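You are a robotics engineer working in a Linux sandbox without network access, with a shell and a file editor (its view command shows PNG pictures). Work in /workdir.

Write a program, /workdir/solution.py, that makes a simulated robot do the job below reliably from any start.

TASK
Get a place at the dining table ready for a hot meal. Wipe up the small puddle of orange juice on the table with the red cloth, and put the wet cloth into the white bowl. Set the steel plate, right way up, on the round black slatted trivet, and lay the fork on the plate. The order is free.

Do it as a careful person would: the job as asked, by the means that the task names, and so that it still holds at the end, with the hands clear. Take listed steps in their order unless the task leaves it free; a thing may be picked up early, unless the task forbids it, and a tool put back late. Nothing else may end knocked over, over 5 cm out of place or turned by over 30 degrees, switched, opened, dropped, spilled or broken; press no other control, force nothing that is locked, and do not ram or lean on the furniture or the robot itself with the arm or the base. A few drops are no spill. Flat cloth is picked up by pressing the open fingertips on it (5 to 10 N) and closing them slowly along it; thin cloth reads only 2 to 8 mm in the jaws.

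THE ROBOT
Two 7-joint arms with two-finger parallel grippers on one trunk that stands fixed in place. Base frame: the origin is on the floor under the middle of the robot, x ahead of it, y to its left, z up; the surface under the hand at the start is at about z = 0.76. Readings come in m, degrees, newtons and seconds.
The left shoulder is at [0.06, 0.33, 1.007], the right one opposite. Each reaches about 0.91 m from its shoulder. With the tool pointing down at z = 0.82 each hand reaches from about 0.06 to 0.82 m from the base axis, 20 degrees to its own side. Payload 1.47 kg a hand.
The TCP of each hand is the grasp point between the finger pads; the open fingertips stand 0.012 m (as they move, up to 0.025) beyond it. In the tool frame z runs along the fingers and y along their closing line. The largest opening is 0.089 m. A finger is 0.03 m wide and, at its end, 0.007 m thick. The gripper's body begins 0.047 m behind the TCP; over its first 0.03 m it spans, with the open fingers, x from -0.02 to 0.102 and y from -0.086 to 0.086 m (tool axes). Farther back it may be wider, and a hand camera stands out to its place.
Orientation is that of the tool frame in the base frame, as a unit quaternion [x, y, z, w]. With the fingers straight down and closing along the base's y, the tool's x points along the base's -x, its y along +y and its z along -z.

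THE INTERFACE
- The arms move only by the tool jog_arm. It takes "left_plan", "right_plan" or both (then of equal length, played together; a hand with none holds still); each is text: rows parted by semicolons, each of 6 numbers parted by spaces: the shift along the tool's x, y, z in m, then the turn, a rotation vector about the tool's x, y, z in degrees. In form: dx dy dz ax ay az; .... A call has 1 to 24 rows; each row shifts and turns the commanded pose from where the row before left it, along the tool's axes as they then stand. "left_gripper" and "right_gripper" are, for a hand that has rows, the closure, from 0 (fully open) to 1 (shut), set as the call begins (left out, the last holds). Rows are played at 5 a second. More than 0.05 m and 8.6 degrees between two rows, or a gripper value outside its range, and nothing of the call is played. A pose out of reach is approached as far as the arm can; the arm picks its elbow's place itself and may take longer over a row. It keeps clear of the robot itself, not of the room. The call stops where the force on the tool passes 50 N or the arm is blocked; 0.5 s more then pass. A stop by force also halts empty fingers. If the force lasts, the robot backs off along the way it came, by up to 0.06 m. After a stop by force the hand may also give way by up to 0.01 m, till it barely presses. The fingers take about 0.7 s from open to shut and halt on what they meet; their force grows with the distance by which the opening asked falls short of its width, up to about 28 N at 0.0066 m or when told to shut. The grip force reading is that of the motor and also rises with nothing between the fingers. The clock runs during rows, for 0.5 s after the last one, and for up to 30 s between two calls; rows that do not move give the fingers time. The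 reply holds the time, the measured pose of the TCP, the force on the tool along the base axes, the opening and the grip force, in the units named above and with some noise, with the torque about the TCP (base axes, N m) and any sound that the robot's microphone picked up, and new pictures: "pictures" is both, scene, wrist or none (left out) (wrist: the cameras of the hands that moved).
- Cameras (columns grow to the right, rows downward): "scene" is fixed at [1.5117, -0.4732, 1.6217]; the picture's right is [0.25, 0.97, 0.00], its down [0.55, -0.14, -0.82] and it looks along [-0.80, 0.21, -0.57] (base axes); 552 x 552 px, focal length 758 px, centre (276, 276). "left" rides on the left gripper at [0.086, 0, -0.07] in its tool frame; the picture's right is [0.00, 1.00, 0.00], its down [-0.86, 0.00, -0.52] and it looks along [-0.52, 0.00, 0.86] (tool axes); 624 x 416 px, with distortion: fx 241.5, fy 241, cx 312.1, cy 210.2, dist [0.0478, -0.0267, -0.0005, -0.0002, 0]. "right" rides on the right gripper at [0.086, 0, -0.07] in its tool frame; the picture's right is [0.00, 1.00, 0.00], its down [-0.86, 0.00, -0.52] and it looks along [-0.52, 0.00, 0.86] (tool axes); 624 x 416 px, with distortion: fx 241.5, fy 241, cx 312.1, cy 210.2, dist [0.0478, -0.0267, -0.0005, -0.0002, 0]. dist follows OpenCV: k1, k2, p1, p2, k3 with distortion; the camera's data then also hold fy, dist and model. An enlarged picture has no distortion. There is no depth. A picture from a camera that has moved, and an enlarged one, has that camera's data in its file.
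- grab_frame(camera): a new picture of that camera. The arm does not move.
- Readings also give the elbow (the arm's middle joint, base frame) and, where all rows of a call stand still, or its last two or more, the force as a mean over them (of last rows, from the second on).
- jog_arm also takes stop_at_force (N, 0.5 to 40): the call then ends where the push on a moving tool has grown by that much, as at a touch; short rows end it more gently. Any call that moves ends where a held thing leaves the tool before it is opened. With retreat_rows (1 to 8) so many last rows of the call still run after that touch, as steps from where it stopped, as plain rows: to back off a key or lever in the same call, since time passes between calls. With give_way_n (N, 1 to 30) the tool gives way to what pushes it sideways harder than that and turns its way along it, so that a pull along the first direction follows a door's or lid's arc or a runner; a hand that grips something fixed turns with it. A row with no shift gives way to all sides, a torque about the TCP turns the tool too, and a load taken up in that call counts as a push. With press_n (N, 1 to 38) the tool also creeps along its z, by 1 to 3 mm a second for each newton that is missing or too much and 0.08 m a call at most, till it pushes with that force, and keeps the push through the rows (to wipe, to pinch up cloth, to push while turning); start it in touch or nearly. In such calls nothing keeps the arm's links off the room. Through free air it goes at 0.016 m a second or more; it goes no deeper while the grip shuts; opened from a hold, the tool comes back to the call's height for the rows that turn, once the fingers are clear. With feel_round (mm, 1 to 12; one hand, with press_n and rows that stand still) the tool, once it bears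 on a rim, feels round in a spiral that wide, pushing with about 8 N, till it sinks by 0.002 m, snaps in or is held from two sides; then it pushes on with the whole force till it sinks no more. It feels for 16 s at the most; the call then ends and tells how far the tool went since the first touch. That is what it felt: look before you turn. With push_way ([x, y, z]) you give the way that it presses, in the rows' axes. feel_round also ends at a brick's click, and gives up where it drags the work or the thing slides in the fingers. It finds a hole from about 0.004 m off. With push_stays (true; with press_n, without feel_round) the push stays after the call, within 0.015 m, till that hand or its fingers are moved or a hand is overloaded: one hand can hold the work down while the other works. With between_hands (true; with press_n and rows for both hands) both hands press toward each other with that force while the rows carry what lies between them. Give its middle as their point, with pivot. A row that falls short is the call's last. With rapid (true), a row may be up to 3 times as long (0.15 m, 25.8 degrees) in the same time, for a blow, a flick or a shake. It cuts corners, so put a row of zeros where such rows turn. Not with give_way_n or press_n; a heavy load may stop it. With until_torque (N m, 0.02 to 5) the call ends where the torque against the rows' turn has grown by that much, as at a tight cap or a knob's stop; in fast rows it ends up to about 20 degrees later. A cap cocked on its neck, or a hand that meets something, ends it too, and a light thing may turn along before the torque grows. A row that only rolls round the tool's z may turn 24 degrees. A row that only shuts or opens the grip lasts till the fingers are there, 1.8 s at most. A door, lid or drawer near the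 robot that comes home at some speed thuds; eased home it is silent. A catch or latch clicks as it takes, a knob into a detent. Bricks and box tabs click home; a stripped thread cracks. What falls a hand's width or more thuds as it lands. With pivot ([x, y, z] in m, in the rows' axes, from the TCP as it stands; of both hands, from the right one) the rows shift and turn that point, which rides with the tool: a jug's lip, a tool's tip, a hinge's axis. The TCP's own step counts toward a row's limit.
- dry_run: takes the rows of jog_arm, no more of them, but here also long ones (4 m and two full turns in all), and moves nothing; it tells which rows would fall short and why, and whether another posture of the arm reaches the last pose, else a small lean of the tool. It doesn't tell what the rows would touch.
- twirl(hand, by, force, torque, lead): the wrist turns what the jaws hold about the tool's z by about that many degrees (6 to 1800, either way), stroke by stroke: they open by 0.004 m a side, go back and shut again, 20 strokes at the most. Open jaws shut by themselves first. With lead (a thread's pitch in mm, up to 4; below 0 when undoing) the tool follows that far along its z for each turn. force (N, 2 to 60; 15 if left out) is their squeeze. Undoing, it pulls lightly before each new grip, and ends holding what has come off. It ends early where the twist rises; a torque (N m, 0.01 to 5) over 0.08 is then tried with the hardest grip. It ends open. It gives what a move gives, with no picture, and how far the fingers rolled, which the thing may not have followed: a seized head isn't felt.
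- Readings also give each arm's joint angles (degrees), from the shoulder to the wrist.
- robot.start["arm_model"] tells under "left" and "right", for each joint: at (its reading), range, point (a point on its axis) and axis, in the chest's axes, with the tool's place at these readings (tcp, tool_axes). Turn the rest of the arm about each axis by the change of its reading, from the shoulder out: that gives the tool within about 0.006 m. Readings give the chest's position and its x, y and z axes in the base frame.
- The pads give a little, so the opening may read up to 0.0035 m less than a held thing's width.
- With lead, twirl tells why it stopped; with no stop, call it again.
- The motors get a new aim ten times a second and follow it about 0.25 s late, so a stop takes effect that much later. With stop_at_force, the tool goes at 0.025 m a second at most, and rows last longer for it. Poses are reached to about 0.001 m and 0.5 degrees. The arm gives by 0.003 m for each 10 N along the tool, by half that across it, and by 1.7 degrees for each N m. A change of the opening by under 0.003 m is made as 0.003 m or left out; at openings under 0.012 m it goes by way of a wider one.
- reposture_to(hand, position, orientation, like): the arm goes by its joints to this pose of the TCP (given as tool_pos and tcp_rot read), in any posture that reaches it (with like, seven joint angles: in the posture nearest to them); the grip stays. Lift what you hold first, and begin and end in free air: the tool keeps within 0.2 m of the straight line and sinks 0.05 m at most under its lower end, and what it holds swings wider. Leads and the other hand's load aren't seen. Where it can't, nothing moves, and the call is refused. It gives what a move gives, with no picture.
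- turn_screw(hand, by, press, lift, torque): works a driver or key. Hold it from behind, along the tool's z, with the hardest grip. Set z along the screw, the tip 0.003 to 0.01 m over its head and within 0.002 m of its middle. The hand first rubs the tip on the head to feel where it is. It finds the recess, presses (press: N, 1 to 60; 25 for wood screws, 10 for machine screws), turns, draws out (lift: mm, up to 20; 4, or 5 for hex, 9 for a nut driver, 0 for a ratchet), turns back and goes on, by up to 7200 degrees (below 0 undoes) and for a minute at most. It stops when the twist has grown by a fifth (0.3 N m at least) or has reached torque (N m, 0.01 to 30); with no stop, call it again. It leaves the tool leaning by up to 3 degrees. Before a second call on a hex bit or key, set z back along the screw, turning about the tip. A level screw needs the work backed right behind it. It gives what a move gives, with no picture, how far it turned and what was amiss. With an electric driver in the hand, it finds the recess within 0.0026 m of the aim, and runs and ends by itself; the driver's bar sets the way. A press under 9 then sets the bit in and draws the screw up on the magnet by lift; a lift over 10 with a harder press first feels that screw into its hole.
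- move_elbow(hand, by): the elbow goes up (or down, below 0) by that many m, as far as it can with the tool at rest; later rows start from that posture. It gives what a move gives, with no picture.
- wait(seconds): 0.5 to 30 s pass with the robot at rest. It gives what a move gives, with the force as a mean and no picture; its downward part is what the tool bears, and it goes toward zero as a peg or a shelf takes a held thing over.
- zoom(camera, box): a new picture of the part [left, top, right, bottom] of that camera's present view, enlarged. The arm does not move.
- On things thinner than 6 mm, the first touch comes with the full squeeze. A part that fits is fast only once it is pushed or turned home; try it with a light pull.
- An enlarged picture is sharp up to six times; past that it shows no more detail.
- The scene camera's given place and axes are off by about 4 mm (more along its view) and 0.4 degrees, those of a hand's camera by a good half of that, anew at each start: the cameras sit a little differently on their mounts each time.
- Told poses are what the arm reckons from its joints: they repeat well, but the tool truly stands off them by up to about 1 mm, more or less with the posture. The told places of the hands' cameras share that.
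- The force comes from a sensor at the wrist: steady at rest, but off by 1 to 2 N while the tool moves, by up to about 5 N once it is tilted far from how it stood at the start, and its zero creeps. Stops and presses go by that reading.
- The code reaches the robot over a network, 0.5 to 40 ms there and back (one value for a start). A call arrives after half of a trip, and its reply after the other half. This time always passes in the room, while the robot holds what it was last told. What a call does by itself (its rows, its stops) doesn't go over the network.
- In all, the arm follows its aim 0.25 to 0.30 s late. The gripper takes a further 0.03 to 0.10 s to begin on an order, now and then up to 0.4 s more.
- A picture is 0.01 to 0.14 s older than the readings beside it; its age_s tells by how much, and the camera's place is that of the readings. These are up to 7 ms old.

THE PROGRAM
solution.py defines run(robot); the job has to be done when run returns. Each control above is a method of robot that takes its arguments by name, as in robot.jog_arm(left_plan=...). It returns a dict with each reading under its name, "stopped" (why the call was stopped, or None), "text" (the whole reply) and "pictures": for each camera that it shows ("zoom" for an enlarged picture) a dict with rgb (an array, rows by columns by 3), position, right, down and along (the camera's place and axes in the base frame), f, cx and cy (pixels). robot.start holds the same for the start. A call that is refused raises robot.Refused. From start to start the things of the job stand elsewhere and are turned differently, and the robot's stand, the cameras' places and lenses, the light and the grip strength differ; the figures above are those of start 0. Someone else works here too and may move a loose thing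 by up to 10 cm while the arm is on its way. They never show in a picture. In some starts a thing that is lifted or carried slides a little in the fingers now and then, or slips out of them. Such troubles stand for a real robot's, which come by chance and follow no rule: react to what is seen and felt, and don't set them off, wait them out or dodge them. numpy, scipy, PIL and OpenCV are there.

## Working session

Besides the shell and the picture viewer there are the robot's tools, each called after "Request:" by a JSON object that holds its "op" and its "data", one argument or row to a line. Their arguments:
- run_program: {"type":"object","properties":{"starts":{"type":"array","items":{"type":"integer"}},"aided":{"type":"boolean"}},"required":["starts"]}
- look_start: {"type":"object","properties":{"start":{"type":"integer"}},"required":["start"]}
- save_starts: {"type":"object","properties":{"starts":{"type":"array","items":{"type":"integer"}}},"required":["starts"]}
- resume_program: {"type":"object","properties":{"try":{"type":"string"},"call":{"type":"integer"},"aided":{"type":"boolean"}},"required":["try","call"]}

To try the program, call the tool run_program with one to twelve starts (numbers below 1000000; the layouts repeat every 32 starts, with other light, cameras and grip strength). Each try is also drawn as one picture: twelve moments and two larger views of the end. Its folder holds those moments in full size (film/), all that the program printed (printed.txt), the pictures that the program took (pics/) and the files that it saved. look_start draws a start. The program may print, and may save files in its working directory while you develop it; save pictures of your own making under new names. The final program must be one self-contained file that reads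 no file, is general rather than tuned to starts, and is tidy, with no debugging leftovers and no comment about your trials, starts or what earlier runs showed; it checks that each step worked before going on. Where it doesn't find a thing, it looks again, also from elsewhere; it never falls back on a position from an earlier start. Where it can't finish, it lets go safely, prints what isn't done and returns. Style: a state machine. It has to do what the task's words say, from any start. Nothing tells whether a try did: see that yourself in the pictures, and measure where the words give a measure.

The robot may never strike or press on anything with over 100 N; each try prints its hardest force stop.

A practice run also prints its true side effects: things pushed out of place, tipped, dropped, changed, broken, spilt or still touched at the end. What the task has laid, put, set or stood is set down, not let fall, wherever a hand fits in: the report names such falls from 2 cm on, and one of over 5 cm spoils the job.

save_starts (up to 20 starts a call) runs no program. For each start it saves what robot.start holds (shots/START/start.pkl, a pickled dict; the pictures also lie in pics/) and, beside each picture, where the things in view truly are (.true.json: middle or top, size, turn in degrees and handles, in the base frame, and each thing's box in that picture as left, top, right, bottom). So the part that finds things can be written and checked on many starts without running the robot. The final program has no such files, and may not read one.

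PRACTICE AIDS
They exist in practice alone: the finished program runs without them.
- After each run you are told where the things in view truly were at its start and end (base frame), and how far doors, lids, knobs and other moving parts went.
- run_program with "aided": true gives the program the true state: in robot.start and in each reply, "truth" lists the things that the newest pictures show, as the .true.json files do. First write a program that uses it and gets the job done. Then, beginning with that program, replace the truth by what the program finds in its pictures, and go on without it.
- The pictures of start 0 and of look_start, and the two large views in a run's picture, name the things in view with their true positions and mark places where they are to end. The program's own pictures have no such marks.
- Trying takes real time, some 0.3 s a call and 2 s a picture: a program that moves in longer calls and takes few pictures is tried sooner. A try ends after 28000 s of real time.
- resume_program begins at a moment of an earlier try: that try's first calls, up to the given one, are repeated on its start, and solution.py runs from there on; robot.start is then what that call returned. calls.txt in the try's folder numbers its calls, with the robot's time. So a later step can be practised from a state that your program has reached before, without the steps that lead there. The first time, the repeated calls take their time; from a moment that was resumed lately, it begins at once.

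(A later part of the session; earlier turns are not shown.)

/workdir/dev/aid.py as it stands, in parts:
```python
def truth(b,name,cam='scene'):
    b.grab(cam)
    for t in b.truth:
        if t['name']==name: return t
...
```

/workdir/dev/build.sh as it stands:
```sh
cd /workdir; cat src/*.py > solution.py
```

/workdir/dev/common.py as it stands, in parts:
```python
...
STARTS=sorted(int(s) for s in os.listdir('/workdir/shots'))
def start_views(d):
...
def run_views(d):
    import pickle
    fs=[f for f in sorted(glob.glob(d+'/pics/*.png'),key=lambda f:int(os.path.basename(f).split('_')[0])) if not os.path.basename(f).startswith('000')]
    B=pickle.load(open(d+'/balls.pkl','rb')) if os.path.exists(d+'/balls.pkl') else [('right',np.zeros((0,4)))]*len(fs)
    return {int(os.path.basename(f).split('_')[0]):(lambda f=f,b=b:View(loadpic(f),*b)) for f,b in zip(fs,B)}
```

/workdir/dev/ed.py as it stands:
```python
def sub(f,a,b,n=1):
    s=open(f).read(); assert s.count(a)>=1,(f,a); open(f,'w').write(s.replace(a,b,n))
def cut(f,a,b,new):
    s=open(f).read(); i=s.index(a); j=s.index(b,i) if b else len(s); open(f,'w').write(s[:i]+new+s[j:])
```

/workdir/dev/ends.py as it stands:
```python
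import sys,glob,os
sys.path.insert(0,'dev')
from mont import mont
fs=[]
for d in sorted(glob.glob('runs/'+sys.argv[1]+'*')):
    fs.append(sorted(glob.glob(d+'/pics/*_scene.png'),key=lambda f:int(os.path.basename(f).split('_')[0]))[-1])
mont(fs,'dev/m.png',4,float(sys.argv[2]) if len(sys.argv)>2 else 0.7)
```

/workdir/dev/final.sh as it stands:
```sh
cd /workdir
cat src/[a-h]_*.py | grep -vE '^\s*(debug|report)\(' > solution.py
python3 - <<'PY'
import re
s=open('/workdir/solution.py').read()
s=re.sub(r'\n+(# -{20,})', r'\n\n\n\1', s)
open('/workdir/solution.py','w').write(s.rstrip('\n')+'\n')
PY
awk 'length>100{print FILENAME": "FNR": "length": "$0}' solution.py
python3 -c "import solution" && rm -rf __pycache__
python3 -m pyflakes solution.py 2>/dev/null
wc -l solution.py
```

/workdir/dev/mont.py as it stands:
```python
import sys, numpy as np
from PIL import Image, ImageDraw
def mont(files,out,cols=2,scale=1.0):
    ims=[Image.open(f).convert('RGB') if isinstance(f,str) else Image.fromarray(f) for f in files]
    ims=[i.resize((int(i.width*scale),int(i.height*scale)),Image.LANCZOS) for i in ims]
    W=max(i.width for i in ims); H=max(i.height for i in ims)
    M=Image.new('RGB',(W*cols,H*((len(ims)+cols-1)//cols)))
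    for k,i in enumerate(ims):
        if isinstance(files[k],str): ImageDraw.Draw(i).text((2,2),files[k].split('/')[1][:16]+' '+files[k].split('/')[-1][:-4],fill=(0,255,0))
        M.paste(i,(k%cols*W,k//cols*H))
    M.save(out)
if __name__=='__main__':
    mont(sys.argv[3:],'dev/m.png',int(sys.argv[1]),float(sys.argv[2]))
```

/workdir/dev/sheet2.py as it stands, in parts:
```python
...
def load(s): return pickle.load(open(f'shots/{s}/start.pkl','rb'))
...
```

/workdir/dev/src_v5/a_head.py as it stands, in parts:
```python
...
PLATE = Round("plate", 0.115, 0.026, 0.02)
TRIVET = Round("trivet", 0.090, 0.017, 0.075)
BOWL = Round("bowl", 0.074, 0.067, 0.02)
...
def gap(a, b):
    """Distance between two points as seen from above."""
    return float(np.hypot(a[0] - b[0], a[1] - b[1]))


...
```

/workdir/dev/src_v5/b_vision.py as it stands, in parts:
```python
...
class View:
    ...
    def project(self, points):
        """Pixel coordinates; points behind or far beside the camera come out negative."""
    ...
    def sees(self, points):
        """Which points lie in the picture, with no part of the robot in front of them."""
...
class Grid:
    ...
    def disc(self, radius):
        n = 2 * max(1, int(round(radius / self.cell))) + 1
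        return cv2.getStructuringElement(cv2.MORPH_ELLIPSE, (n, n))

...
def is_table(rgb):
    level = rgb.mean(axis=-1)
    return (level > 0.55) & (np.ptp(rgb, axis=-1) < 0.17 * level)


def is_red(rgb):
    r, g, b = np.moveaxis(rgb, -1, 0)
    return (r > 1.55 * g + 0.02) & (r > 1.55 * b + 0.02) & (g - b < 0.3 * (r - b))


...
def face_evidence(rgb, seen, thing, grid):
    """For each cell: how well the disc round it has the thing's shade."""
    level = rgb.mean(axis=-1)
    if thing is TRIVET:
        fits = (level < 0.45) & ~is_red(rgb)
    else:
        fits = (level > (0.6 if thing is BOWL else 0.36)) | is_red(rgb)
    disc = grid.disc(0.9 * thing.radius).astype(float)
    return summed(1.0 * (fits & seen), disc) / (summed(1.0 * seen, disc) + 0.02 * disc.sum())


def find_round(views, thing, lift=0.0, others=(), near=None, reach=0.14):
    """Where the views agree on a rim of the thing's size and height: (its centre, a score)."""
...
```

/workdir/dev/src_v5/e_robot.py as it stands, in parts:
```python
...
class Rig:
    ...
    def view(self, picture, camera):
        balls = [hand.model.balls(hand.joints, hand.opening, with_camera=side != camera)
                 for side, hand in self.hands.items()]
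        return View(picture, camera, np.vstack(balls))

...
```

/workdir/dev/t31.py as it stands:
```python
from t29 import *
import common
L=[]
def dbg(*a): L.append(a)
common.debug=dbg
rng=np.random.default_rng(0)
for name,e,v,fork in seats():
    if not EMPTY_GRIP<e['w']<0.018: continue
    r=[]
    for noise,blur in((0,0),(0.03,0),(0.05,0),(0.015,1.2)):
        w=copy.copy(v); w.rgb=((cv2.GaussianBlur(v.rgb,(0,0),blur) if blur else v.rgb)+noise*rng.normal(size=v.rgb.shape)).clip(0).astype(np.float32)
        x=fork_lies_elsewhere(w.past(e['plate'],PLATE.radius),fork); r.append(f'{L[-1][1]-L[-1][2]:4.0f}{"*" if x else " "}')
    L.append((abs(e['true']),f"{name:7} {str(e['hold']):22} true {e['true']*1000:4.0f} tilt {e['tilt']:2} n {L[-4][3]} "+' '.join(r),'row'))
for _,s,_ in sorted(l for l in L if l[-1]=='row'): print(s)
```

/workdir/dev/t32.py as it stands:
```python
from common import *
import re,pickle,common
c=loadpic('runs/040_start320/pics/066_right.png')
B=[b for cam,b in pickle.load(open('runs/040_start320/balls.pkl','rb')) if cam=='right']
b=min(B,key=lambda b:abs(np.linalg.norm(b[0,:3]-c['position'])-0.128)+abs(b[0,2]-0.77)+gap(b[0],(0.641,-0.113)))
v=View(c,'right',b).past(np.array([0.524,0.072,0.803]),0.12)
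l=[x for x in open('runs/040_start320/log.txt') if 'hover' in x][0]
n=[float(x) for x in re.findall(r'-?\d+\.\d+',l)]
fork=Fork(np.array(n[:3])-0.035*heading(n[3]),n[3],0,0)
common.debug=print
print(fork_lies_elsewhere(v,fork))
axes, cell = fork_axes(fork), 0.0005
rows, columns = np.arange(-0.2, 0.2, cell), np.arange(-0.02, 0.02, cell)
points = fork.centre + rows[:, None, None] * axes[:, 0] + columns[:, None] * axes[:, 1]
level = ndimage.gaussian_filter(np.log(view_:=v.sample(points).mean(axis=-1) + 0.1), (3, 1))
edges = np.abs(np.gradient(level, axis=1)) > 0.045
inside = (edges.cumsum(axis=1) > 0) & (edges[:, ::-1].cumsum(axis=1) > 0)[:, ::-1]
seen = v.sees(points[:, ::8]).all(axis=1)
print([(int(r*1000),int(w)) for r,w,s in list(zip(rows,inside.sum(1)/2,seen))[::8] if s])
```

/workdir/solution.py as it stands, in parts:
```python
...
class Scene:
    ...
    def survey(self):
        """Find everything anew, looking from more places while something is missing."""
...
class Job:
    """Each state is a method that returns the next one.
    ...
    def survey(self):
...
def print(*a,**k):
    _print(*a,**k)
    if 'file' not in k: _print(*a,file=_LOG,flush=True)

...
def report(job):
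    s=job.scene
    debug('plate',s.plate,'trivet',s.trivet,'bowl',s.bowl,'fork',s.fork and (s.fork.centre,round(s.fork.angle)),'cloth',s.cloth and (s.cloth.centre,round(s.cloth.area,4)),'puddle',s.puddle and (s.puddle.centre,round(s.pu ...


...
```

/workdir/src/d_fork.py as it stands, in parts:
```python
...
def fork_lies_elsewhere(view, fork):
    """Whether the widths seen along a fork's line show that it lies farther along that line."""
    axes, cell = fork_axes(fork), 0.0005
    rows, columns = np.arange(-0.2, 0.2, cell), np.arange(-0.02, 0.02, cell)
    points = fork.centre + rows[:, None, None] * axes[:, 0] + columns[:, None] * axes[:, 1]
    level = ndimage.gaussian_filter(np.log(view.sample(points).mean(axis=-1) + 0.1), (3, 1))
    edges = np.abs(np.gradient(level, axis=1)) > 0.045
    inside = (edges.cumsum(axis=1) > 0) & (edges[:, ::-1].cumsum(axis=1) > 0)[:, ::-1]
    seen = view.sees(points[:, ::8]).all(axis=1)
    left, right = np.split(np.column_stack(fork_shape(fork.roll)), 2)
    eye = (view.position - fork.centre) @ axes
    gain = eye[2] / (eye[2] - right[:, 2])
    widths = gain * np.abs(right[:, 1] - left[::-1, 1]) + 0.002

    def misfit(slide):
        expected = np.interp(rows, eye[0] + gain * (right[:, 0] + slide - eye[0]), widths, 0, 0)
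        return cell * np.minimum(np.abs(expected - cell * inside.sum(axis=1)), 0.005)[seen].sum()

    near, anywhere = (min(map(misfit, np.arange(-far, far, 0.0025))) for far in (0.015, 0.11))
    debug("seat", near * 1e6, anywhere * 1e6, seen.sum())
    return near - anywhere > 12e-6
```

```bash
cd /workdir && python3 - <<'E'
exec(open('dev/ed.py').read())
f='src/d_fork.py'
sub(f,'''    seen = view.sees(points[:, ::8]).all(axis=1)
''','''    before_fingers = view.project(points[:, 0])[:, 1] < 0.6 * len(view.rgb)
    seen = view.sees(points[:, ::8]).all(axis=1) & before_fingers
''')
E
python3 dev/t32.py | head -2; python3 dev/t31.py | cut -c1-80 | awk '{print}' | sed -n '1,48p' | awk '{printf "%s %s|", $(NF-8)$(NF-7), $(NF-3)" "$(NF-2)" "$(NF-1)" "$NF; if (NR%3==0) print ""}'
```

```text
seat 160.29255254353922 51.915916185885855 174
True
-0tilt 0 0 0 0|0tilt 0 0 0 -0|1tilt -0 0 -0 -0|
1tilt -0 -0 -0 -0|-2tilt -0 -0 0 -0|2tilt -0 -0 0 -0|
3tilt 0 0 0 0|5tilt -0 -0 -0 -0|-7tilt -0 -0 -0 -0|
-9tilt 0 0 0 -0|9tilt -0 -0 -0 -0|-9tilt -0 -0 -0 0|
-10tilt 3 3 3 2|-10tilt -0 -0 -0 -0|-11tilt -0 0 -0 1|
-14tilt 83* 84* 84* 31*|17tilt 49* 50* 53* 52*|-19tilt 54* 54* 51* 10|
-20tilt 20* 20* 20* 7|20tilt 75* 77* 76* 67*|22tilt 59* 59* 61* 61*|
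-24tilt 236* 236* 234* 252*|24tilt 36* 37* 40* 39*|-26tilt 135* 136* 149* 127*|
29tilt 103* 101* 110* 99*|-30tilt 39* 37* 33* 38*|-31tilt 15* 16* 13* 18*|
-35tilt 108* 110* 109* 63*|37tilt 165* 163* 166* 169*|-39tilt 288* 286* 288* 354*|
-40tilt 199* 189* 181* 168*|41tilt 130* 139* 105* 133*|42tilt 156* 156* 154* 154*|
-42tilt 185* 185* 182* 196*|42tilt 186* 184* 183* 171*|44tilt 121* 121* 106* 105*|
-48tilt 185* 184* 190* 175*|-49tilt 56* 57* 68* 75*|-52tilt 186* 179* 181* 148*|
-52tilt 196* 189* 176* 211*|61tilt 302* 300* 298* 302*|-66tilt 151* 149* 157* 122*|
-68tilt 196* 196* 194* 182*|72tilt 69* 77* 77* 51*|74tilt 234* 232* 242* 183*|
-83tilt 218* 220* 220* 206*|-87tilt 252* 255* 255* 263*|-107tilt 278* 268* 269* 244*|
```

```bash
cd /workdir && sed -n 62,72p runs/033_start339/calls.txt; sh dev/build.sh; cat >> solution.py <<'E'

def run(robot):
    job=Job(robot); job.scene.survey(); report(job); print(open('log.txt').read()[:1500])
E
cat runs/0[12]*/log.txt runs/040*/log.txt | grep "rough plate" | awk '{print int($NF*20)/20}' | sort -n | uniq -c
```

```text
62 69.9 s jog_arm
63 71.7 s jog_arm
64 76.0 s reposture_to
65 77.3 s jog_arm
66 77.3 s grab_frame
67 77.3 s grab_frame
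68 77.4 s grab_frame
69 77.4 s zoom
70 77.4 s zoom
71 77.4 s zoom
72 78.3 s zoom
      3 0.3
     13 0.35
      2 0.4
      8 0.45
     32 0.5
     69 0.55
    216 0.6
    220 0.65
     23 0.7
```

Request:
{"op": "resume_program", "data": {
  "try": "033_start339",
  "call": 63
}}

```text
start 339: the program ran to its end; ended at 130 s after 49 calls; force stops 0; side effects: steel plate on the floor; picture: runs/041_start339/film.png
truly, at the start (base frame, m): red cloth middle [0.908, -0.151, 0.773], its own corners [[0.857, -0.02, 0.763], [0.831, -0.169, 0.766], [0.851, -0.243, 0.783], [0.966, -0.049, 0.781]], 51% lying open; cereal bowl middle [0.65, -0.29, 0.794], turned -90.0 degrees; steel plate middle [0.395, -0.141, 0.774], turned 162.0 degrees; trivet middle [0.37, 0.17, 0.769], turned -90.0 degrees; fork middle [0.706, 0.086, 0.771], turned 176.0 degrees; lid middle [0.749, 0.274, 0.771], turned -44.0 degrees
truly, at the end (base frame, m): red cloth middle [0.908, -0.151, 0.773], its own corners [[0.857, -0.02, 0.763], [0.831, -0.169, 0.766], [0.851, -0.243, 0.783], [0.966, -0.049, 0.781]], 51% lying open; cereal bowl middle [0.65, -0.29, 0.794], turned -90.0 degrees; trivet middle [0.37, 0.17, 0.769], turned -90.0 degrees; fork middle [0.354, 0.112, 0.784], turned -106.0 degrees
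   . rough plate [ 0.921 -0.125  0.786] 0.3120
   . rough trivet [0.372 0.169 0.777] 0.5202
   . rough bowl [ 0.651 -0.284  0.827] 0.5511
   . rough plate [ 0.921 -0.125  0.786] 0.3120
   . rough trivet [0.372 0.169 0.777] 0.5269
   . rough bowl [ 0.651 -0.287  0.827] 0.5816
   . rough plate [ 0.921 -0.125  0.786] 0.3120
   . rough trivet [0.372 0.169 0.777] 0.5426
   . rough bowl [ 0.651 -0.287  0.827] 0.5815
   . rough plate [ 0.921 -0.125  0.786] 0.3116
   . rough trivet [0.372 0.169 0.777] 0.5028
   . rough bowl [ 0.651 -0.287  0.827] 0.5846
   . rough plate [ 0.921 -0.125  0.786] 0.3180
   . rough trivet [0.375 0.169 0.777] 0.5033
   . rough bowl [ 0.651 -0.287  0.827] 0.5972
   . rough plate [ 0.924 -0.122  0.786] 0.3499
   . rough trivet [0.375 0.169 0.777] 0.4923
   . rough bowl [ 0.648 -0.287  0.827] 0.5889
   . rough plate [ 0.924 -0.122  0.786] 0.3499
   . rough trivet [0.375 0.166 0.777] 0.4980
   . rough bowl [ 0.651 -0.287  0.827] 0.5957
   . plate [ 0.929 -0.124  0.786] trivet [0.374 0.167 0.777] bowl [ 0.648 -0.29   0.827] fork None cloth (array([ 0.9  , -0.144]), 0.0269) puddle (array([ 0.707, -0.011]), 0.00326) dry False in False
```

```bash
cd /workdir && python3 - <<'E'
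exec(open('dev/ed.py').read())
f='src/b_vision.py'
cut(f,'''    level = rgb.mean(axis=-1)
    if thing is TRIVET:''','''    disc = grid.disc(0.9''','''    level, red = rgb.mean(axis=-1), is_red(rgb)
    if thing is BOWL:
        fits = (level > 0.6) | red
    else:
        fits = (level < 0.45 if thing is TRIVET else level > 0.36) & ~red
''')
E
cat > dev/t33.py <<'E'
from common import *
from multiprocessing import Pool
def one(s):
    d=load(s); T=truth(s); V=list(start_views(d).values())
    r,sc=max((find_round(V,PLATE,l) for l in (0,TRIVET.height)),key=lambda e:e[1])
    r2,sc2=max((find_round(V,PLATE,l,others=[(r,0.1)]) for l in (0,TRIVET.height)),key=lambda e:e[1])
    return s,round(gap(r,T['steel plate']['centre']),3),round(sc,2),round(sc2,2)
R=Pool(4).map(one,STARTS)
print(len(R),max(r[1] for r in R),sorted(r[2] for r in R)[:5],sorted(r[3] for r in R)[-5:])
V=run_views('runs/041_start339'); ks=sorted(V); V=[V[k]() for k in ks if V[k]().data['rgb'].shape[0] in(416,552)][:3]
print([find_round(V,PLATE,l) for l in (0,TRIVET.height)])
E
python3 dev/t33.py
```

```text
52 0.013 [0.58, 0.59, 0.59, 0.6, 0.6] [0.33, 0.35, 0.36, 0.36, 0.37]
[(array([0.852, 0.406, 0.786]), 0.24917598354475462), (array([0.831, 0.406, 0.803]), 0.25120273679851385)]
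```

```bash
cd /workdir && sh dev/final.sh && python3 dev/unused.py; cp -r src dev/src_v6; cp solution.py dev/final_3.py; md5sum solution.py
```

```text
1759 solution.py
[]
8acc8071a901bdb9a364babc41a3797a  solution.py
```

Request:
{"op": "run_program", "data": {
  "starts": [344,345,346,347,348,349,350,351,352,353,354,355]
}}

```text
start 344: the program ran to its end; ended at 149 s after 142 calls; force stops 0; side effects: none; picture: runs/042_start344/film.png
truly, at the start (base frame, m): red cloth middle [0.908, -0.151, 0.773], its own corners [[0.857, -0.02, 0.763], [0.831, -0.169, 0.766], [0.851, -0.243, 0.783], [0.966, -0.049, 0.781]], 51% lying open; cereal bowl middle [0.65, -0.29, 0.794], turned -90.0 degrees; steel plate middle [0.39, -0.061, 0.774], turned -86.0 degrees; trivet middle [0.37, 0.17, 0.769], turned -90.0 degrees; fork middle [0.581, 0.087, 0.771], turned 109.0 degrees; lid middle [0.749, 0.274, 0.771], turned -44.0 degrees
truly, at the end (base frame, m): red cloth middle [0.648, -0.3, 0.804], its own corners [[0.634, -0.242, 0.791], [0.591, -0.277, 0.81], [0.596, -0.365, 0.842], [0.642, -0.276, 0.774]], 22% lying open; cereal bowl middle [0.65, -0.29, 0.794], turned -90.0 degrees; steel plate middle [0.373, 0.177, 0.792], turned -85.0 degrees; trivet middle [0.37, 0.17, 0.769], turned -90.0 degrees; fork middle [0.374, 0.168, 0.805], turned 109.0 degrees
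   0.0 s  survey
   9.5 s  take_plate
  26.4 s  set_plate
  36.9 s  survey
  42.8 s  take_fork
  66.8 s  lay_fork
  80.2 s  survey
  85.6 s  take_cloth
 105.6 s  wipe
 123.2 s  stow_cloth
 133.1 s  survey
 144.2 s  finish
The place is ready.

start 345: the program ran to its end; ended at 145 s after 147 calls; force stops 0; side effects: none; picture: runs/042_start345/film.png
truly, at the start (base frame, m): red cloth middle [0.908, -0.151, 0.773], its own corners [[0.857, -0.02, 0.763], [0.831, -0.169, 0.766], [0.851, -0.243, 0.783], [0.966, -0.049, 0.781]], 51% lying open; cereal bowl middle [0.65, -0.29, 0.794], turned -90.0 degrees; steel plate middle [0.402, -0.12, 0.774], turned -65.0 degrees; trivet middle [0.37, 0.17, 0.769], turned -90.0 degrees; fork middle [0.619, 0.135, 0.771], turned 3.0 degrees; lid middle [0.749, 0.274, 0.771], turned -44.0 degrees; toothpick tube middle [0.763, 0.289, 0.771], turned -44.0 degrees
truly, at the end (base frame, m): red cloth middle [0.648, -0.297, 0.802], its own corners [[0.65, -0.245, 0.783], [0.589, -0.278, 0.819], [0.638, -0.379, 0.84], [0.653, -0.28, 0.774]], 20% lying open; cereal bowl middle [0.65, -0.29, 0.794], turned -90.0 degrees; steel plate middle [0.376, 0.173, 0.792], turned -65.0 degrees; trivet middle [0.37, 0.17, 0.769], turned -90.0 degrees; fork middle [0.357, 0.167, 0.801], turned 18.0 degrees
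   0.0 s  survey
   9.6 s  take_plate
  26.4 s  set_plate
  38.6 s  survey
  43.9 s  take_fork
  60.9 s  lay_fork
  75.7 s  survey
  81.2 s  take_cloth
 101.9 s  wipe
 119.0 s  stow_cloth
 128.8 s  survey
 139.8 s  finish
The place is ready.

start 346: the program ran to its end; ended at 180 s after 169 calls; force stops 0; side effects: none; picture: runs/042_start346/film.png
truly, at the start (base frame, m): red cloth middle [0.908, -0.151, 0.773], its own corners [[0.857, -0.02, 0.763], [0.831, -0.169, 0.766], [0.851, -0.243, 0.783], [0.966, -0.049, 0.781]], 51% lying open; cereal bowl middle [0.65, -0.29, 0.794], turned -90.0 degrees; steel plate middle [0.396, -0.114, 0.774], turned 104.0 degrees; trivet middle [0.37, 0.17, 0.769], turned -90.0 degrees; fork middle [0.63, -0.058, 0.771], turned 92.0 degrees; lid middle [0.749, 0.274, 0.771], turned -44.0 degrees
truly, at the end (base frame, m): red cloth middle [0.644, -0.298, 0.803], its own corners [[0.62, -0.246, 0.792], [0.591, -0.281, 0.823], [0.589, -0.366, 0.842], [0.642, -0.268, 0.775]], 21% lying open; cereal bowl middle [0.65, -0.29, 0.794], turned -90.0 degrees; steel plate middle [0.37, 0.183, 0.792], turned 106.0 degrees; trivet middle [0.37, 0.17, 0.769], turned -90.0 degrees; fork middle [0.358, 0.164, 0.801], turned 91.0 degrees
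   0.0 s  survey
   7.8 s  take_plate
  24.7 s  set_plate
  37.8 s  survey
  43.8 s  take_fork
  65.5 s  lay_fork
  83.1 s  survey
 118.4 s  take_cloth
 137.0 s  wipe
 155.0 s  stow_cloth
 165.7 s  survey
 175.8 s  finish
The place is ready.

start 347: the program ran to its end; ended at 143 s after 144 calls; force stops 0; side effects: none; picture: runs/042_start347/film.png
truly, at the start (base frame, m): red cloth middle [0.908, -0.201, 0.773], its own corners [[0.857, -0.07, 0.763], [0.831, -0.219, 0.766], [0.851, -0.293, 0.783], [0.966, -0.099, 0.781]], 51% lying open; cereal bowl middle [0.65, -0.34, 0.794], turned -90.0 degrees; steel plate middle [0.425, -0.199, 0.774], turned 96.0 degrees; trivet middle [0.37, 0.12, 0.769], turned -90.0 degrees; fork middle [0.706, 0.095, 0.771], turned 10.0 degrees; lid middle [0.749, 0.224, 0.771], turned -44.0 degrees; toothpick tube middle [0.763, 0.239, 0.771], turned -44.0 degrees
truly, at the end (base frame, m): red cloth middle [0.643, -0.347, 0.802], its own corners [[0.585, -0.336, 0.828], [0.595, -0.336, 0.817], [0.606, -0.338, 0.789], [0.637, -0.331, 0.775]], 18% lying open; cereal bowl middle [0.65, -0.34, 0.794], turned -90.0 degrees; steel plate middle [0.375, 0.13, 0.792], turned 101.0 degrees; trivet middle [0.37, 0.12, 0.769], turned -90.0 degrees; fork middle [0.359, 0.122, 0.801], turned 24.0 degrees
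   0.0 s  survey
   7.1 s  take_plate
  24.9 s  set_plate
  37.7 s  survey
  43.7 s  take_fork
  62.0 s  lay_fork
  76.5 s  survey
  83.0 s  take_cloth
 101.9 s  wipe
 118.8 s  stow_cloth
 128.4 s  survey
 138.7 s  finish
The place is ready.

start 348: the program ran to its end; ended at 158 s after 142 calls; force stops 0; side effects: none; picture: runs/042_start348/film.png
truly, at the start (base frame, m): red cloth middle [0.677, -0.536, 0.773], its own corners [[0.733, -0.408, 0.763], [0.609, -0.495, 0.766], [0.572, -0.561, 0.783], [0.79, -0.505, 0.781]], 51% lying open; cereal bowl middle [0.396, -0.452, 0.794], turned -135.0 degrees; steel plate middle [0.303, -0.217, 0.774], turned 75.0 degrees; trivet middle [0.523, 0.071, 0.769], turned -135.0 degrees; fork middle [0.743, -0.281, 0.771], turned 126.0 degrees
truly, at the end (base frame, m): red cloth middle [0.391, -0.446, 0.802], its own corners [[0.368, -0.418, 0.782], [0.353, -0.421, 0.795], [0.365, -0.444, 0.774], [0.411, -0.43, 0.777]], 18% lying open; cereal bowl middle [0.396, -0.452, 0.794], turned -135.0 degrees; steel plate middle [0.523, 0.076, 0.792], turned 40.0 degrees; trivet middle [0.523, 0.071, 0.769], turned -135.0 degrees; fork middle [0.537, 0.061, 0.801], turned 124.0 degrees
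   0.0 s  survey
  10.5 s  take_plate
  28.8 s  set_plate
  41.6 s  survey
  47.4 s  take_fork
  72.5 s  lay_fork
  87.1 s  survey
  93.3 s  take_cloth
 116.5 s  wipe
 133.8 s  stow_cloth
 143.5 s  survey
 154.0 s  finish
The place is ready.

start 349: the program ran to its end; ended at 182 s after 166 calls; force stops 0; side effects: none; picture: runs/042_start349/film.png
truly, at the start (base frame, m): red cloth middle [0.908, -0.151, 0.773], its own corners [[0.857, -0.02, 0.763], [0.831, -0.169, 0.766], [0.851, -0.243, 0.783], [0.966, -0.049, 0.781]], 51% lying open; cereal bowl middle [0.65, -0.29, 0.794], turned -90.0 degrees; steel plate middle [0.39, -0.106, 0.774], turned 72.0 degrees; trivet middle [0.37, 0.17, 0.769], turned -90.0 degrees; fork middle [0.72, 0.139, 0.771], turned -96.0 degrees
truly, at the end (base frame, m): red cloth middle [0.645, -0.294, 0.802], its own corners [[0.631, -0.244, 0.787], [0.594, -0.279, 0.825], [0.612, -0.364, 0.839], [0.652, -0.284, 0.776]], 19% lying open; cereal bowl middle [0.65, -0.29, 0.794], turned -90.0 degrees; steel plate middle [0.372, 0.178, 0.792], turned 73.0 degrees; trivet middle [0.37, 0.17, 0.769], turned -90.0 degrees; fork middle [0.372, 0.197, 0.801], turned -96.0 degrees
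   0.0 s  survey
   7.0 s  take_plate
  24.3 s  set_plate
  37.1 s  survey
  43.6 s  take_fork
          the fork is not in the grip (0.0000 m)
  64.1 s  let_go
  66.8 s  survey
  72.0 s  take_fork
  96.1 s  lay_fork
 110.2 s  survey
 114.8 s  take_cloth
 137.1 s  wipe
 155.3 s  stow_cloth
 165.6 s  survey
 176.4 s  finish
The place is ready.

start 350: the program ran to its end; ended at 170 s after 157 calls; force stops 0; side effects: none; picture: runs/042_start350/film.png
truly, at the start (base frame, m): red cloth middle [0.677, -0.537, 0.773], its own corners [[0.733, -0.408, 0.763], [0.609, -0.495, 0.766], [0.572, -0.561, 0.783], [0.79, -0.505, 0.781]], 51% lying open; cereal bowl middle [0.396, -0.453, 0.794], turned -135.0 degrees; steel plate middle [0.305, -0.201, 0.774], turned -35.0 degrees; trivet middle [0.523, 0.071, 0.769], turned -135.0 degrees; fork middle [0.54, -0.231, 0.771], turned 34.0 degrees
truly, at the end (base frame, m): red cloth middle [0.399, -0.439, 0.805], its own corners [[0.374, -0.408, 0.79], [0.349, -0.418, 0.804], [0.353, -0.432, 0.785], [0.422, -0.388, 0.823]], 18% lying open; cereal bowl middle [0.397, -0.45, 0.794], turned -134.0 degrees; steel plate middle [0.529, 0.07, 0.792], turned -42.0 degrees; trivet middle [0.523, 0.071, 0.769], turned -135.0 degrees; fork middle [0.513, 0.059, 0.801], turned 37.0 degrees
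   0.0 s  survey
   9.6 s  take_plate
  31.9 s  set_plate
  45.0 s  survey
  53.0 s  take_fork
          the fork is not in the grip (0.0000 m)
  67.8 s  let_go
  70.5 s  survey
  75.8 s  take_fork
  92.8 s  lay_fork
 106.3 s  survey
 111.2 s  take_cloth
 129.3 s  wipe
 146.6 s  stow_cloth
 155.8 s  survey
 166.2 s  finish
The place is ready.

start 351: the program ran to its end; ended at 160 s after 144 calls; force stops 0; side effects: none; picture: runs/042_start351/film.png
truly, at the start (base frame, m): red cloth middle [0.908, -0.201, 0.773], its own corners [[0.857, -0.07, 0.763], [0.831, -0.219, 0.766], [0.851, -0.293, 0.783], [0.966, -0.099, 0.781]], 51% lying open; cereal bowl middle [0.65, -0.34, 0.794], turned -90.0 degrees; steel plate middle [0.412, -0.254, 0.774], turned -72.0 degrees; trivet middle [0.37, 0.12, 0.769], turned -90.0 degrees; fork middle [0.775, 0.055, 0.771], turned -150.0 degrees; lid middle [0.749, 0.224, 0.771], turned -44.0 degrees; toothpick tube middle [0.763, 0.239, 0.771], turned -44.0 degrees
truly, at the end (base frame, m): red cloth middle [0.65, -0.339, 0.802], its own corners [[0.617, -0.299, 0.789], [0.588, -0.337, 0.827], [0.607, -0.354, 0.792], [0.639, -0.329, 0.775]], 18% lying open; cereal bowl middle [0.65, -0.34, 0.794], turned -90.0 degrees; steel plate middle [0.372, 0.119, 0.792], turned -21.0 degrees; trivet middle [0.37, 0.12, 0.769], turned -90.0 degrees; fork middle [0.36, 0.133, 0.801], turned -59.0 degrees
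   0.0 s  survey
   7.5 s  take_plate
  29.5 s  set_plate
  43.6 s  survey
  51.8 s  take_fork
  80.0 s  lay_fork
  94.3 s  survey
  99.9 s  take_cloth
 118.4 s  wipe
 135.3 s  stow_cloth
 145.0 s  survey
 155.4 s  finish
The place is ready.

start 352: the program ran to its end; ended at 193 s after 185 calls; force stops 0; side effects: none; picture: runs/042_start352/film.png
truly, at the start (base frame, m): red cloth middle [0.677, -0.536, 0.773], its own corners [[0.733, -0.408, 0.763], [0.609, -0.495, 0.766], [0.572, -0.561, 0.783], [0.79, -0.505, 0.781]], 51% lying open; cereal bowl middle [0.396, -0.452, 0.794], turned -135.0 degrees; steel plate middle [0.356, -0.151, 0.774], turned -43.0 degrees; trivet middle [0.523, 0.071, 0.769], turned -135.0 degrees; fork middle [0.618, -0.15, 0.771], turned -118.0 degrees; spoon middle [0.531, -0.708, 0.768], turned 45.0 degrees
truly, at the end (base frame, m): red cloth middle [0.402, -0.44, 0.804], its own corners [[0.365, -0.416, 0.785], [0.356, -0.409, 0.799], [0.361, -0.426, 0.782], [0.41, -0.406, 0.802]], 18% lying open; cereal bowl middle [0.398, -0.451, 0.794], turned -134.0 degrees; steel plate middle [0.533, 0.054, 0.792], turned -103.0 degrees; trivet middle [0.523, 0.071, 0.769], turned -135.0 degrees; fork middle [0.542, 0.072, 0.801], turned -118.0 degrees
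   0.0 s  survey
   9.4 s  take_plate
  27.3 s  set_plate
  39.2 s  survey
  46.0 s  take_fork
  66.1 s  lay_fork
  86.3 s  survey
  91.5 s  take_plate
 111.9 s  set_plate
 121.5 s  survey
 128.1 s  take_cloth
 150.7 s  wipe
 168.7 s  stow_cloth
 178.0 s  survey
 188.4 s  finish
The place is ready.

start 353: the program ran to its end; ended at 148 s after 140 calls; force stops 0; side effects: none; picture: runs/042_start353/film.png
truly, at the start (base frame, m): red cloth middle [0.908, -0.151, 0.773], its own corners [[0.857, -0.02, 0.763], [0.831, -0.169, 0.766], [0.851, -0.243, 0.783], [0.966, -0.049, 0.781]], 51% lying open; cereal bowl middle [0.65, -0.29, 0.794], turned -90.0 degrees; steel plate middle [0.405, -0.147, 0.774], turned 126.0 degrees; trivet middle [0.37, 0.17, 0.769], turned -90.0 degrees; fork middle [0.653, 0.099, 0.771], turned 170.0 degrees
truly, at the end (base frame, m): red cloth middle [0.646, -0.293, 0.8], its own corners [[0.614, -0.247, 0.795], [0.585, -0.3, 0.826], [0.598, -0.289, 0.803], [0.643, -0.28, 0.774]], 18% lying open; cereal bowl middle [0.65, -0.29, 0.794], turned -90.0 degrees; steel plate middle [0.37, 0.172, 0.792], turned 127.0 degrees; trivet middle [0.37, 0.17, 0.769], turned -90.0 degrees; fork middle [0.388, 0.18, 0.801], turned -158.0 degrees
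   0.0 s  survey
   7.4 s  take_plate
  24.3 s  set_plate
  37.2 s  survey
  42.2 s  take_fork
  60.0 s  lay_fork
  73.0 s  survey
  79.3 s  take_cloth
 106.1 s  wipe
 123.8 s  stow_cloth
 133.6 s  survey
 144.1 s  finish
The place is ready.

start 354: the program ran to its end; ended at 151 s after 141 calls; force stops 0; side effects: none; picture: runs/042_start354/film.png
truly, at the start (base frame, m): red cloth middle [0.908, -0.151, 0.773], its own corners [[0.857, -0.02, 0.763], [0.831, -0.169, 0.766], [0.851, -0.242, 0.783], [0.966, -0.049, 0.781]], 51% lying open; cereal bowl middle [0.65, -0.29, 0.794], turned -90.0 degrees; steel plate middle [0.426, -0.07, 0.774], turned 174.0 degrees; trivet middle [0.37, 0.17, 0.769], turned -90.0 degrees; fork middle [0.766, 0.142, 0.771], turned -125.0 degrees; lid middle [0.749, 0.274, 0.771], turned -44.0 degrees
truly, at the end (base frame, m): red cloth middle [0.648, -0.296, 0.803], its own corners [[0.657, -0.237, 0.792], [0.59, -0.283, 0.817], [0.624, -0.354, 0.837], [0.65, -0.276, 0.776]], 19% lying open; cereal bowl middle [0.65, -0.29, 0.794], turned -90.0 degrees; steel plate middle [0.377, 0.171, 0.792], turned -171.0 degrees; trivet middle [0.37, 0.17, 0.769], turned -90.0 degrees; fork middle [0.374, 0.191, 0.801], turned -80.0 degrees
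   0.0 s  survey
   8.1 s  take_plate
  25.9 s  set_plate
  37.7 s  survey
  44.4 s  take_fork
  70.8 s  lay_fork
  84.1 s  survey
  88.7 s  take_cloth
 109.7 s  wipe
 126.6 s  stow_cloth
 136.4 s  survey
 146.7 s  finish
The place is ready.

start 355: the program ran to its end; ended at 150 s after 146 calls; force stops 0; side effects: none; picture: runs/042_start355/film.png
truly, at the start (base frame, m): red cloth middle [0.908, -0.151, 0.773], its own corners [[0.857, -0.02, 0.763], [0.831, -0.169, 0.766], [0.851, -0.243, 0.783], [0.966, -0.049, 0.781]], 51% lying open; cereal bowl middle [0.65, -0.29, 0.794], turned -90.0 degrees; steel plate middle [0.405, -0.161, 0.774], turned 110.0 degrees; trivet middle [0.37, 0.17, 0.769], turned -90.0 degrees; fork middle [0.67, 0.15, 0.771], turned -90.0 degrees; lid middle [0.749, 0.274, 0.771], turned -44.0 degrees
truly, at the end (base frame, m): red cloth middle [0.651, -0.292, 0.802], its own corners [[0.649, -0.239, 0.789], [0.584, -0.296, 0.826], [0.642, -0.373, 0.84], [0.655, -0.286, 0.776]], 21% lying open; cereal bowl middle [0.65, -0.29, 0.794], turned -90.0 degrees; steel plate middle [0.375, 0.172, 0.792], turned 111.0 degrees; trivet middle [0.37, 0.17, 0.769], turned -90.0 degrees; fork middle [0.37, 0.19, 0.801], turned -90.0 degrees
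   0.0 s  survey
   7.6 s  take_plate
  24.9 s  set_plate
  38.8 s  survey
  45.3 s  take_fork
  66.2 s  lay_fork
  80.7 s  survey
  86.3 s  take_cloth
 107.5 s  wipe
 124.8 s  stow_cloth
 135.0 s  survey
 145.5 s  finish
The place is ready.
```

```bash
cd /workdir && md5sum solution.py dev/final_3.py && python3 dev/ends.py 042 && ls
```

```text
8acc8071a901bdb9a364babc41a3797a  solution.py
8acc8071a901bdb9a364babc41a3797a  dev/final_3.py
dev
log.txt
pics
runs
shots
solution.py
src
start0
```

View /workdir/dev/m.png

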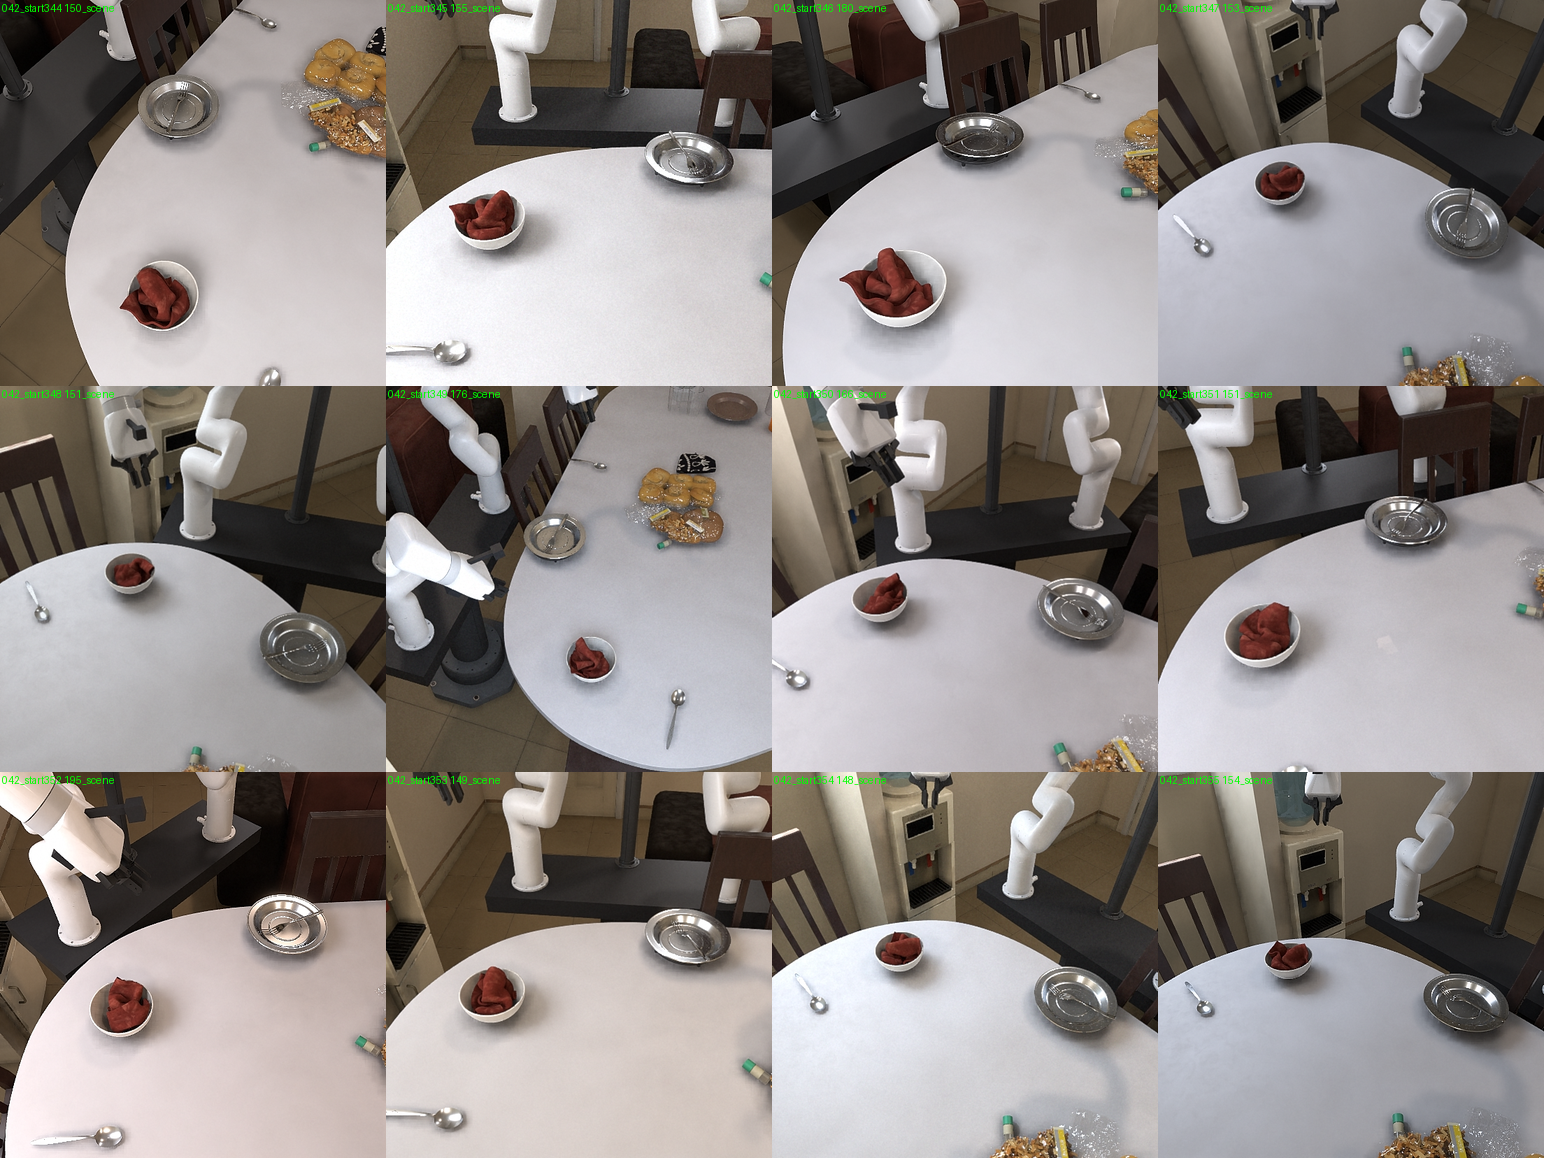

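```bash
cd /workdir && ls runs | tail -14; ls runs/042_start351; cat runs/042_start351/printed.txt; ls runs/042_start351/pics | tail -5; ls runs/042_start351/film; echo; cat runs/042_start346/printed.txt; echo; cat runs/042_start352/printed.txt; cat dev/ends.py; cat dev/mont.py
```

```text
040_start339
041_start339
042_start344
042_start345
042_start346
042_start347
042_start348
042_start349
042_start350
042_start351
042_start352
042_start353
042_start354
042_start355
calls.txt
film
film.png
pics
printed.txt
solution.py
   0.0 s  survey
   7.5 s  take_plate
  29.5 s  set_plate
  43.6 s  survey
  51.8 s  take_fork
  80.0 s  lay_fork
  94.3 s  survey
  99.9 s  take_cloth
 118.4 s  wipe
 135.3 s  stow_cloth
 145.0 s  survey
 155.4 s  finish
The place is ready.
154_zoom.png
155_zoom.json
155_zoom.png
158_right.json
158_right.png
00_0s.png
01_16s.png
02_30s.png
03_42s.png
04_57s.png
05_74s.png
06_83s.png
07_88s.png
08_100s.png
09_129s.png
10_145s.png
11_160s.png

   0.0 s  survey
   7.8 s  take_plate
  24.7 s  set_plate
  37.8 s  survey
  43.8 s  take_fork
  65.5 s  lay_fork
  83.1 s  survey
 118.4 s  take_cloth
 137.0 s  wipe
 155.0 s  stow_cloth
 165.7 s  survey
 175.8 s  finish
The place is ready.

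   0.0 s  survey
   9.4 s  take_plate
  27.3 s  set_plate
  39.2 s  survey
  46.0 s  take_fork
  66.1 s  lay_fork
  86.3 s  survey
  91.5 s  take_plate
 111.9 s  set_plate
 121.5 s  survey
 128.1 s  take_cloth
 150.7 s  wipe
 168.7 s  stow_cloth
 178.0 s  survey
 188.4 s  finish
The place is ready.
import sys,glob,os
sys.path.insert(0,'dev')
from mont import mont
fs=[]
for d in sorted(glob.glob('runs/'+sys.argv[1]+'*')):
    fs.append(sorted(glob.glob(d+'/pics/*_scene.png'),key=lambda f:int(os.path.basename(f).split('_')[0]))[-1])
mont(fs,'dev/m.png',4,float(sys.argv[2]) if len(sys.argv)>2 else 0.7)
import sys, numpy as np
from PIL import Image, ImageDraw
def mont(files,out,cols=2,scale=1.0):
    ims=[Image.open(f).convert('RGB') if isinstance(f,str) else Image.fromarray(f) for f in files]
    ims=[i.resize((int(i.width*scale),int(i.height*scale)),Image.LANCZOS) for i in ims]
    W=max(i.width for i in ims); H=max(i.height for i in ims)
    M=Image.new('RGB',(W*cols,H*((len(ims)+cols-1)//cols)))
    for k,i in enumerate(ims):
        if isinstance(files[k],str): ImageDraw.Draw(i).text((2,2),files[k].split('/')[1][:16]+' '+files[k].split('/')[-1][:-4],fill=(0,255,0))
        M.paste(i,(k%cols*W,k//cols*H))
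    M.save(out)
if __name__=='__main__':
    mont(sys.argv[3:],'dev/m.png',int(sys.argv[1]),float(sys.argv[2]))
```

```bash
cd /workdir && ls runs/042_start351/pics | grep png | sort -n | tail -22; cat runs/042_start351/calls.txt | tail -32 | cut -c1-160; echo; awk '{print}' runs/042_start346/calls.txt | cut -c1-130 | sed -n 70,135p
```

```text
106_zoom.png
110_right.png
114_right.png
115_left.png
116_scene.png
131_right.png
132_left.png
133_scene.png
134_zoom.png
135_zoom.png
136_zoom.png
138_right.png
139_left.png
140_scene.png
149_right.png
150_left.png
151_scene.png
152_zoom.png
153_zoom.png
154_zoom.png
155_zoom.png
158_right.png
113 132.9 s jog_arm
114 135.3 s jog_arm
115 135.3 s grab_frame
116 135.3 s grab_frame
117 135.4 s grab_frame
118 135.4 s zoom
119 135.4 s zoom
120 135.4 s zoom
121 136.2 s jog_arm
122 136.3 s grab_frame
123 136.3 s grab_frame
124 136.3 s grab_frame
125 139.2 s jog_arm
126 141.7 s jog_arm
127 143.3 s jog_arm
128 145.0 s jog_arm
129 146.7 s jog_arm
130 148.8 s reposture_to
131 150.1 s jog_arm
132 150.1 s grab_frame
133 150.1 s grab_frame
134 150.2 s grab_frame
135 150.2 s zoom
136 150.2 s zoom
137 150.2 s zoom
138 151.2 s zoom
139 154.4 s reposture_to
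140 155.4 s jog_arm
141 155.4 s grab_frame
142 156.6 s jog_arm
143 158.8 s reposture_to
144 159.5 s jog_arm

70 69.7 s grab_frame
71 71.2 s jog_arm
72 71.2 s grab_frame
73 71.3 s grab_frame
74 71.3 s grab_frame
75 73.1 s jog_arm
76 74.1 s jog_arm
77 74.1 s grab_frame
78 74.2 s grab_frame
79 74.2 s grab_frame
80 75.5 s jog_arm
81 75.5 s grab_frame
82 75.6 s grab_frame
83 75.6 s grab_frame
84 76.9 s jog_arm
85 76.9 s grab_frame
86 77.0 s grab_frame
87 77.0 s grab_frame
88 80.4 s jog_arm
89 81.8 s jog_arm
90 83.1 s jog_arm
91 85.7 s jog_arm
92 87.9 s reposture_to
93 90.0 s jog_arm
94 90.0 s grab_frame
95 90.1 s grab_frame
96 90.1 s grab_frame
97 90.2 s zoom
98 90.2 s zoom
99 90.2 s zoom
100 91.1 s zoom
101 94.2 s reposture_to
102 95.1 s jog_arm
103 95.2 s grab_frame
104 97.3 s jog_arm
105 99.5 s reposture_to
106 100.2 s jog_arm
107 102.4 s reposture_to
108 103.3 s jog_arm
109 103.4 s grab_frame
110 105.6 s jog_arm
111 107.8 s reposture_to
112 108.5 s jog_arm
113 110.7 s reposture_to
114 111.6 s jog_arm
115 111.7 s grab_frame
116 114.3 s jog_arm
117 116.7 s reposture_to
118 118.4 s jog_arm
119 118.4 s grab_frame
120 122.6 s jog_arm
121 122.7 s grab_frame
122 124.5 s jog_arm
123 126.3 s jog_arm
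124 128.9 s jog_arm
125 128.9 s grab_frame
126 129.0 s grab_frame
127 129.0 s grab_frame
128 129.8 s jog_arm
129 130.9 s jog_arm
130 131.8 s jog_arm
131 133.0 s jog_arm
132 134.5 s jog_arm
133 137.0 s jog_arm
134 139.6 s jog_arm
135 142.1 s jog_arm
```

```bash
cd /workdir && P=runs/042_start351/pics; python3 dev/mont.py 3 0.9 $(ls $P/*_scene.png | sort -t/ -k4 -n | head -1) $P/151_scene.png $P/158_right.png $P/152_zoom.png $P/153_zoom.png $P/154_zoom.png $P/155_zoom.png $P/149_right.png $P/134_zoom.png
```

```text
(no output)
```

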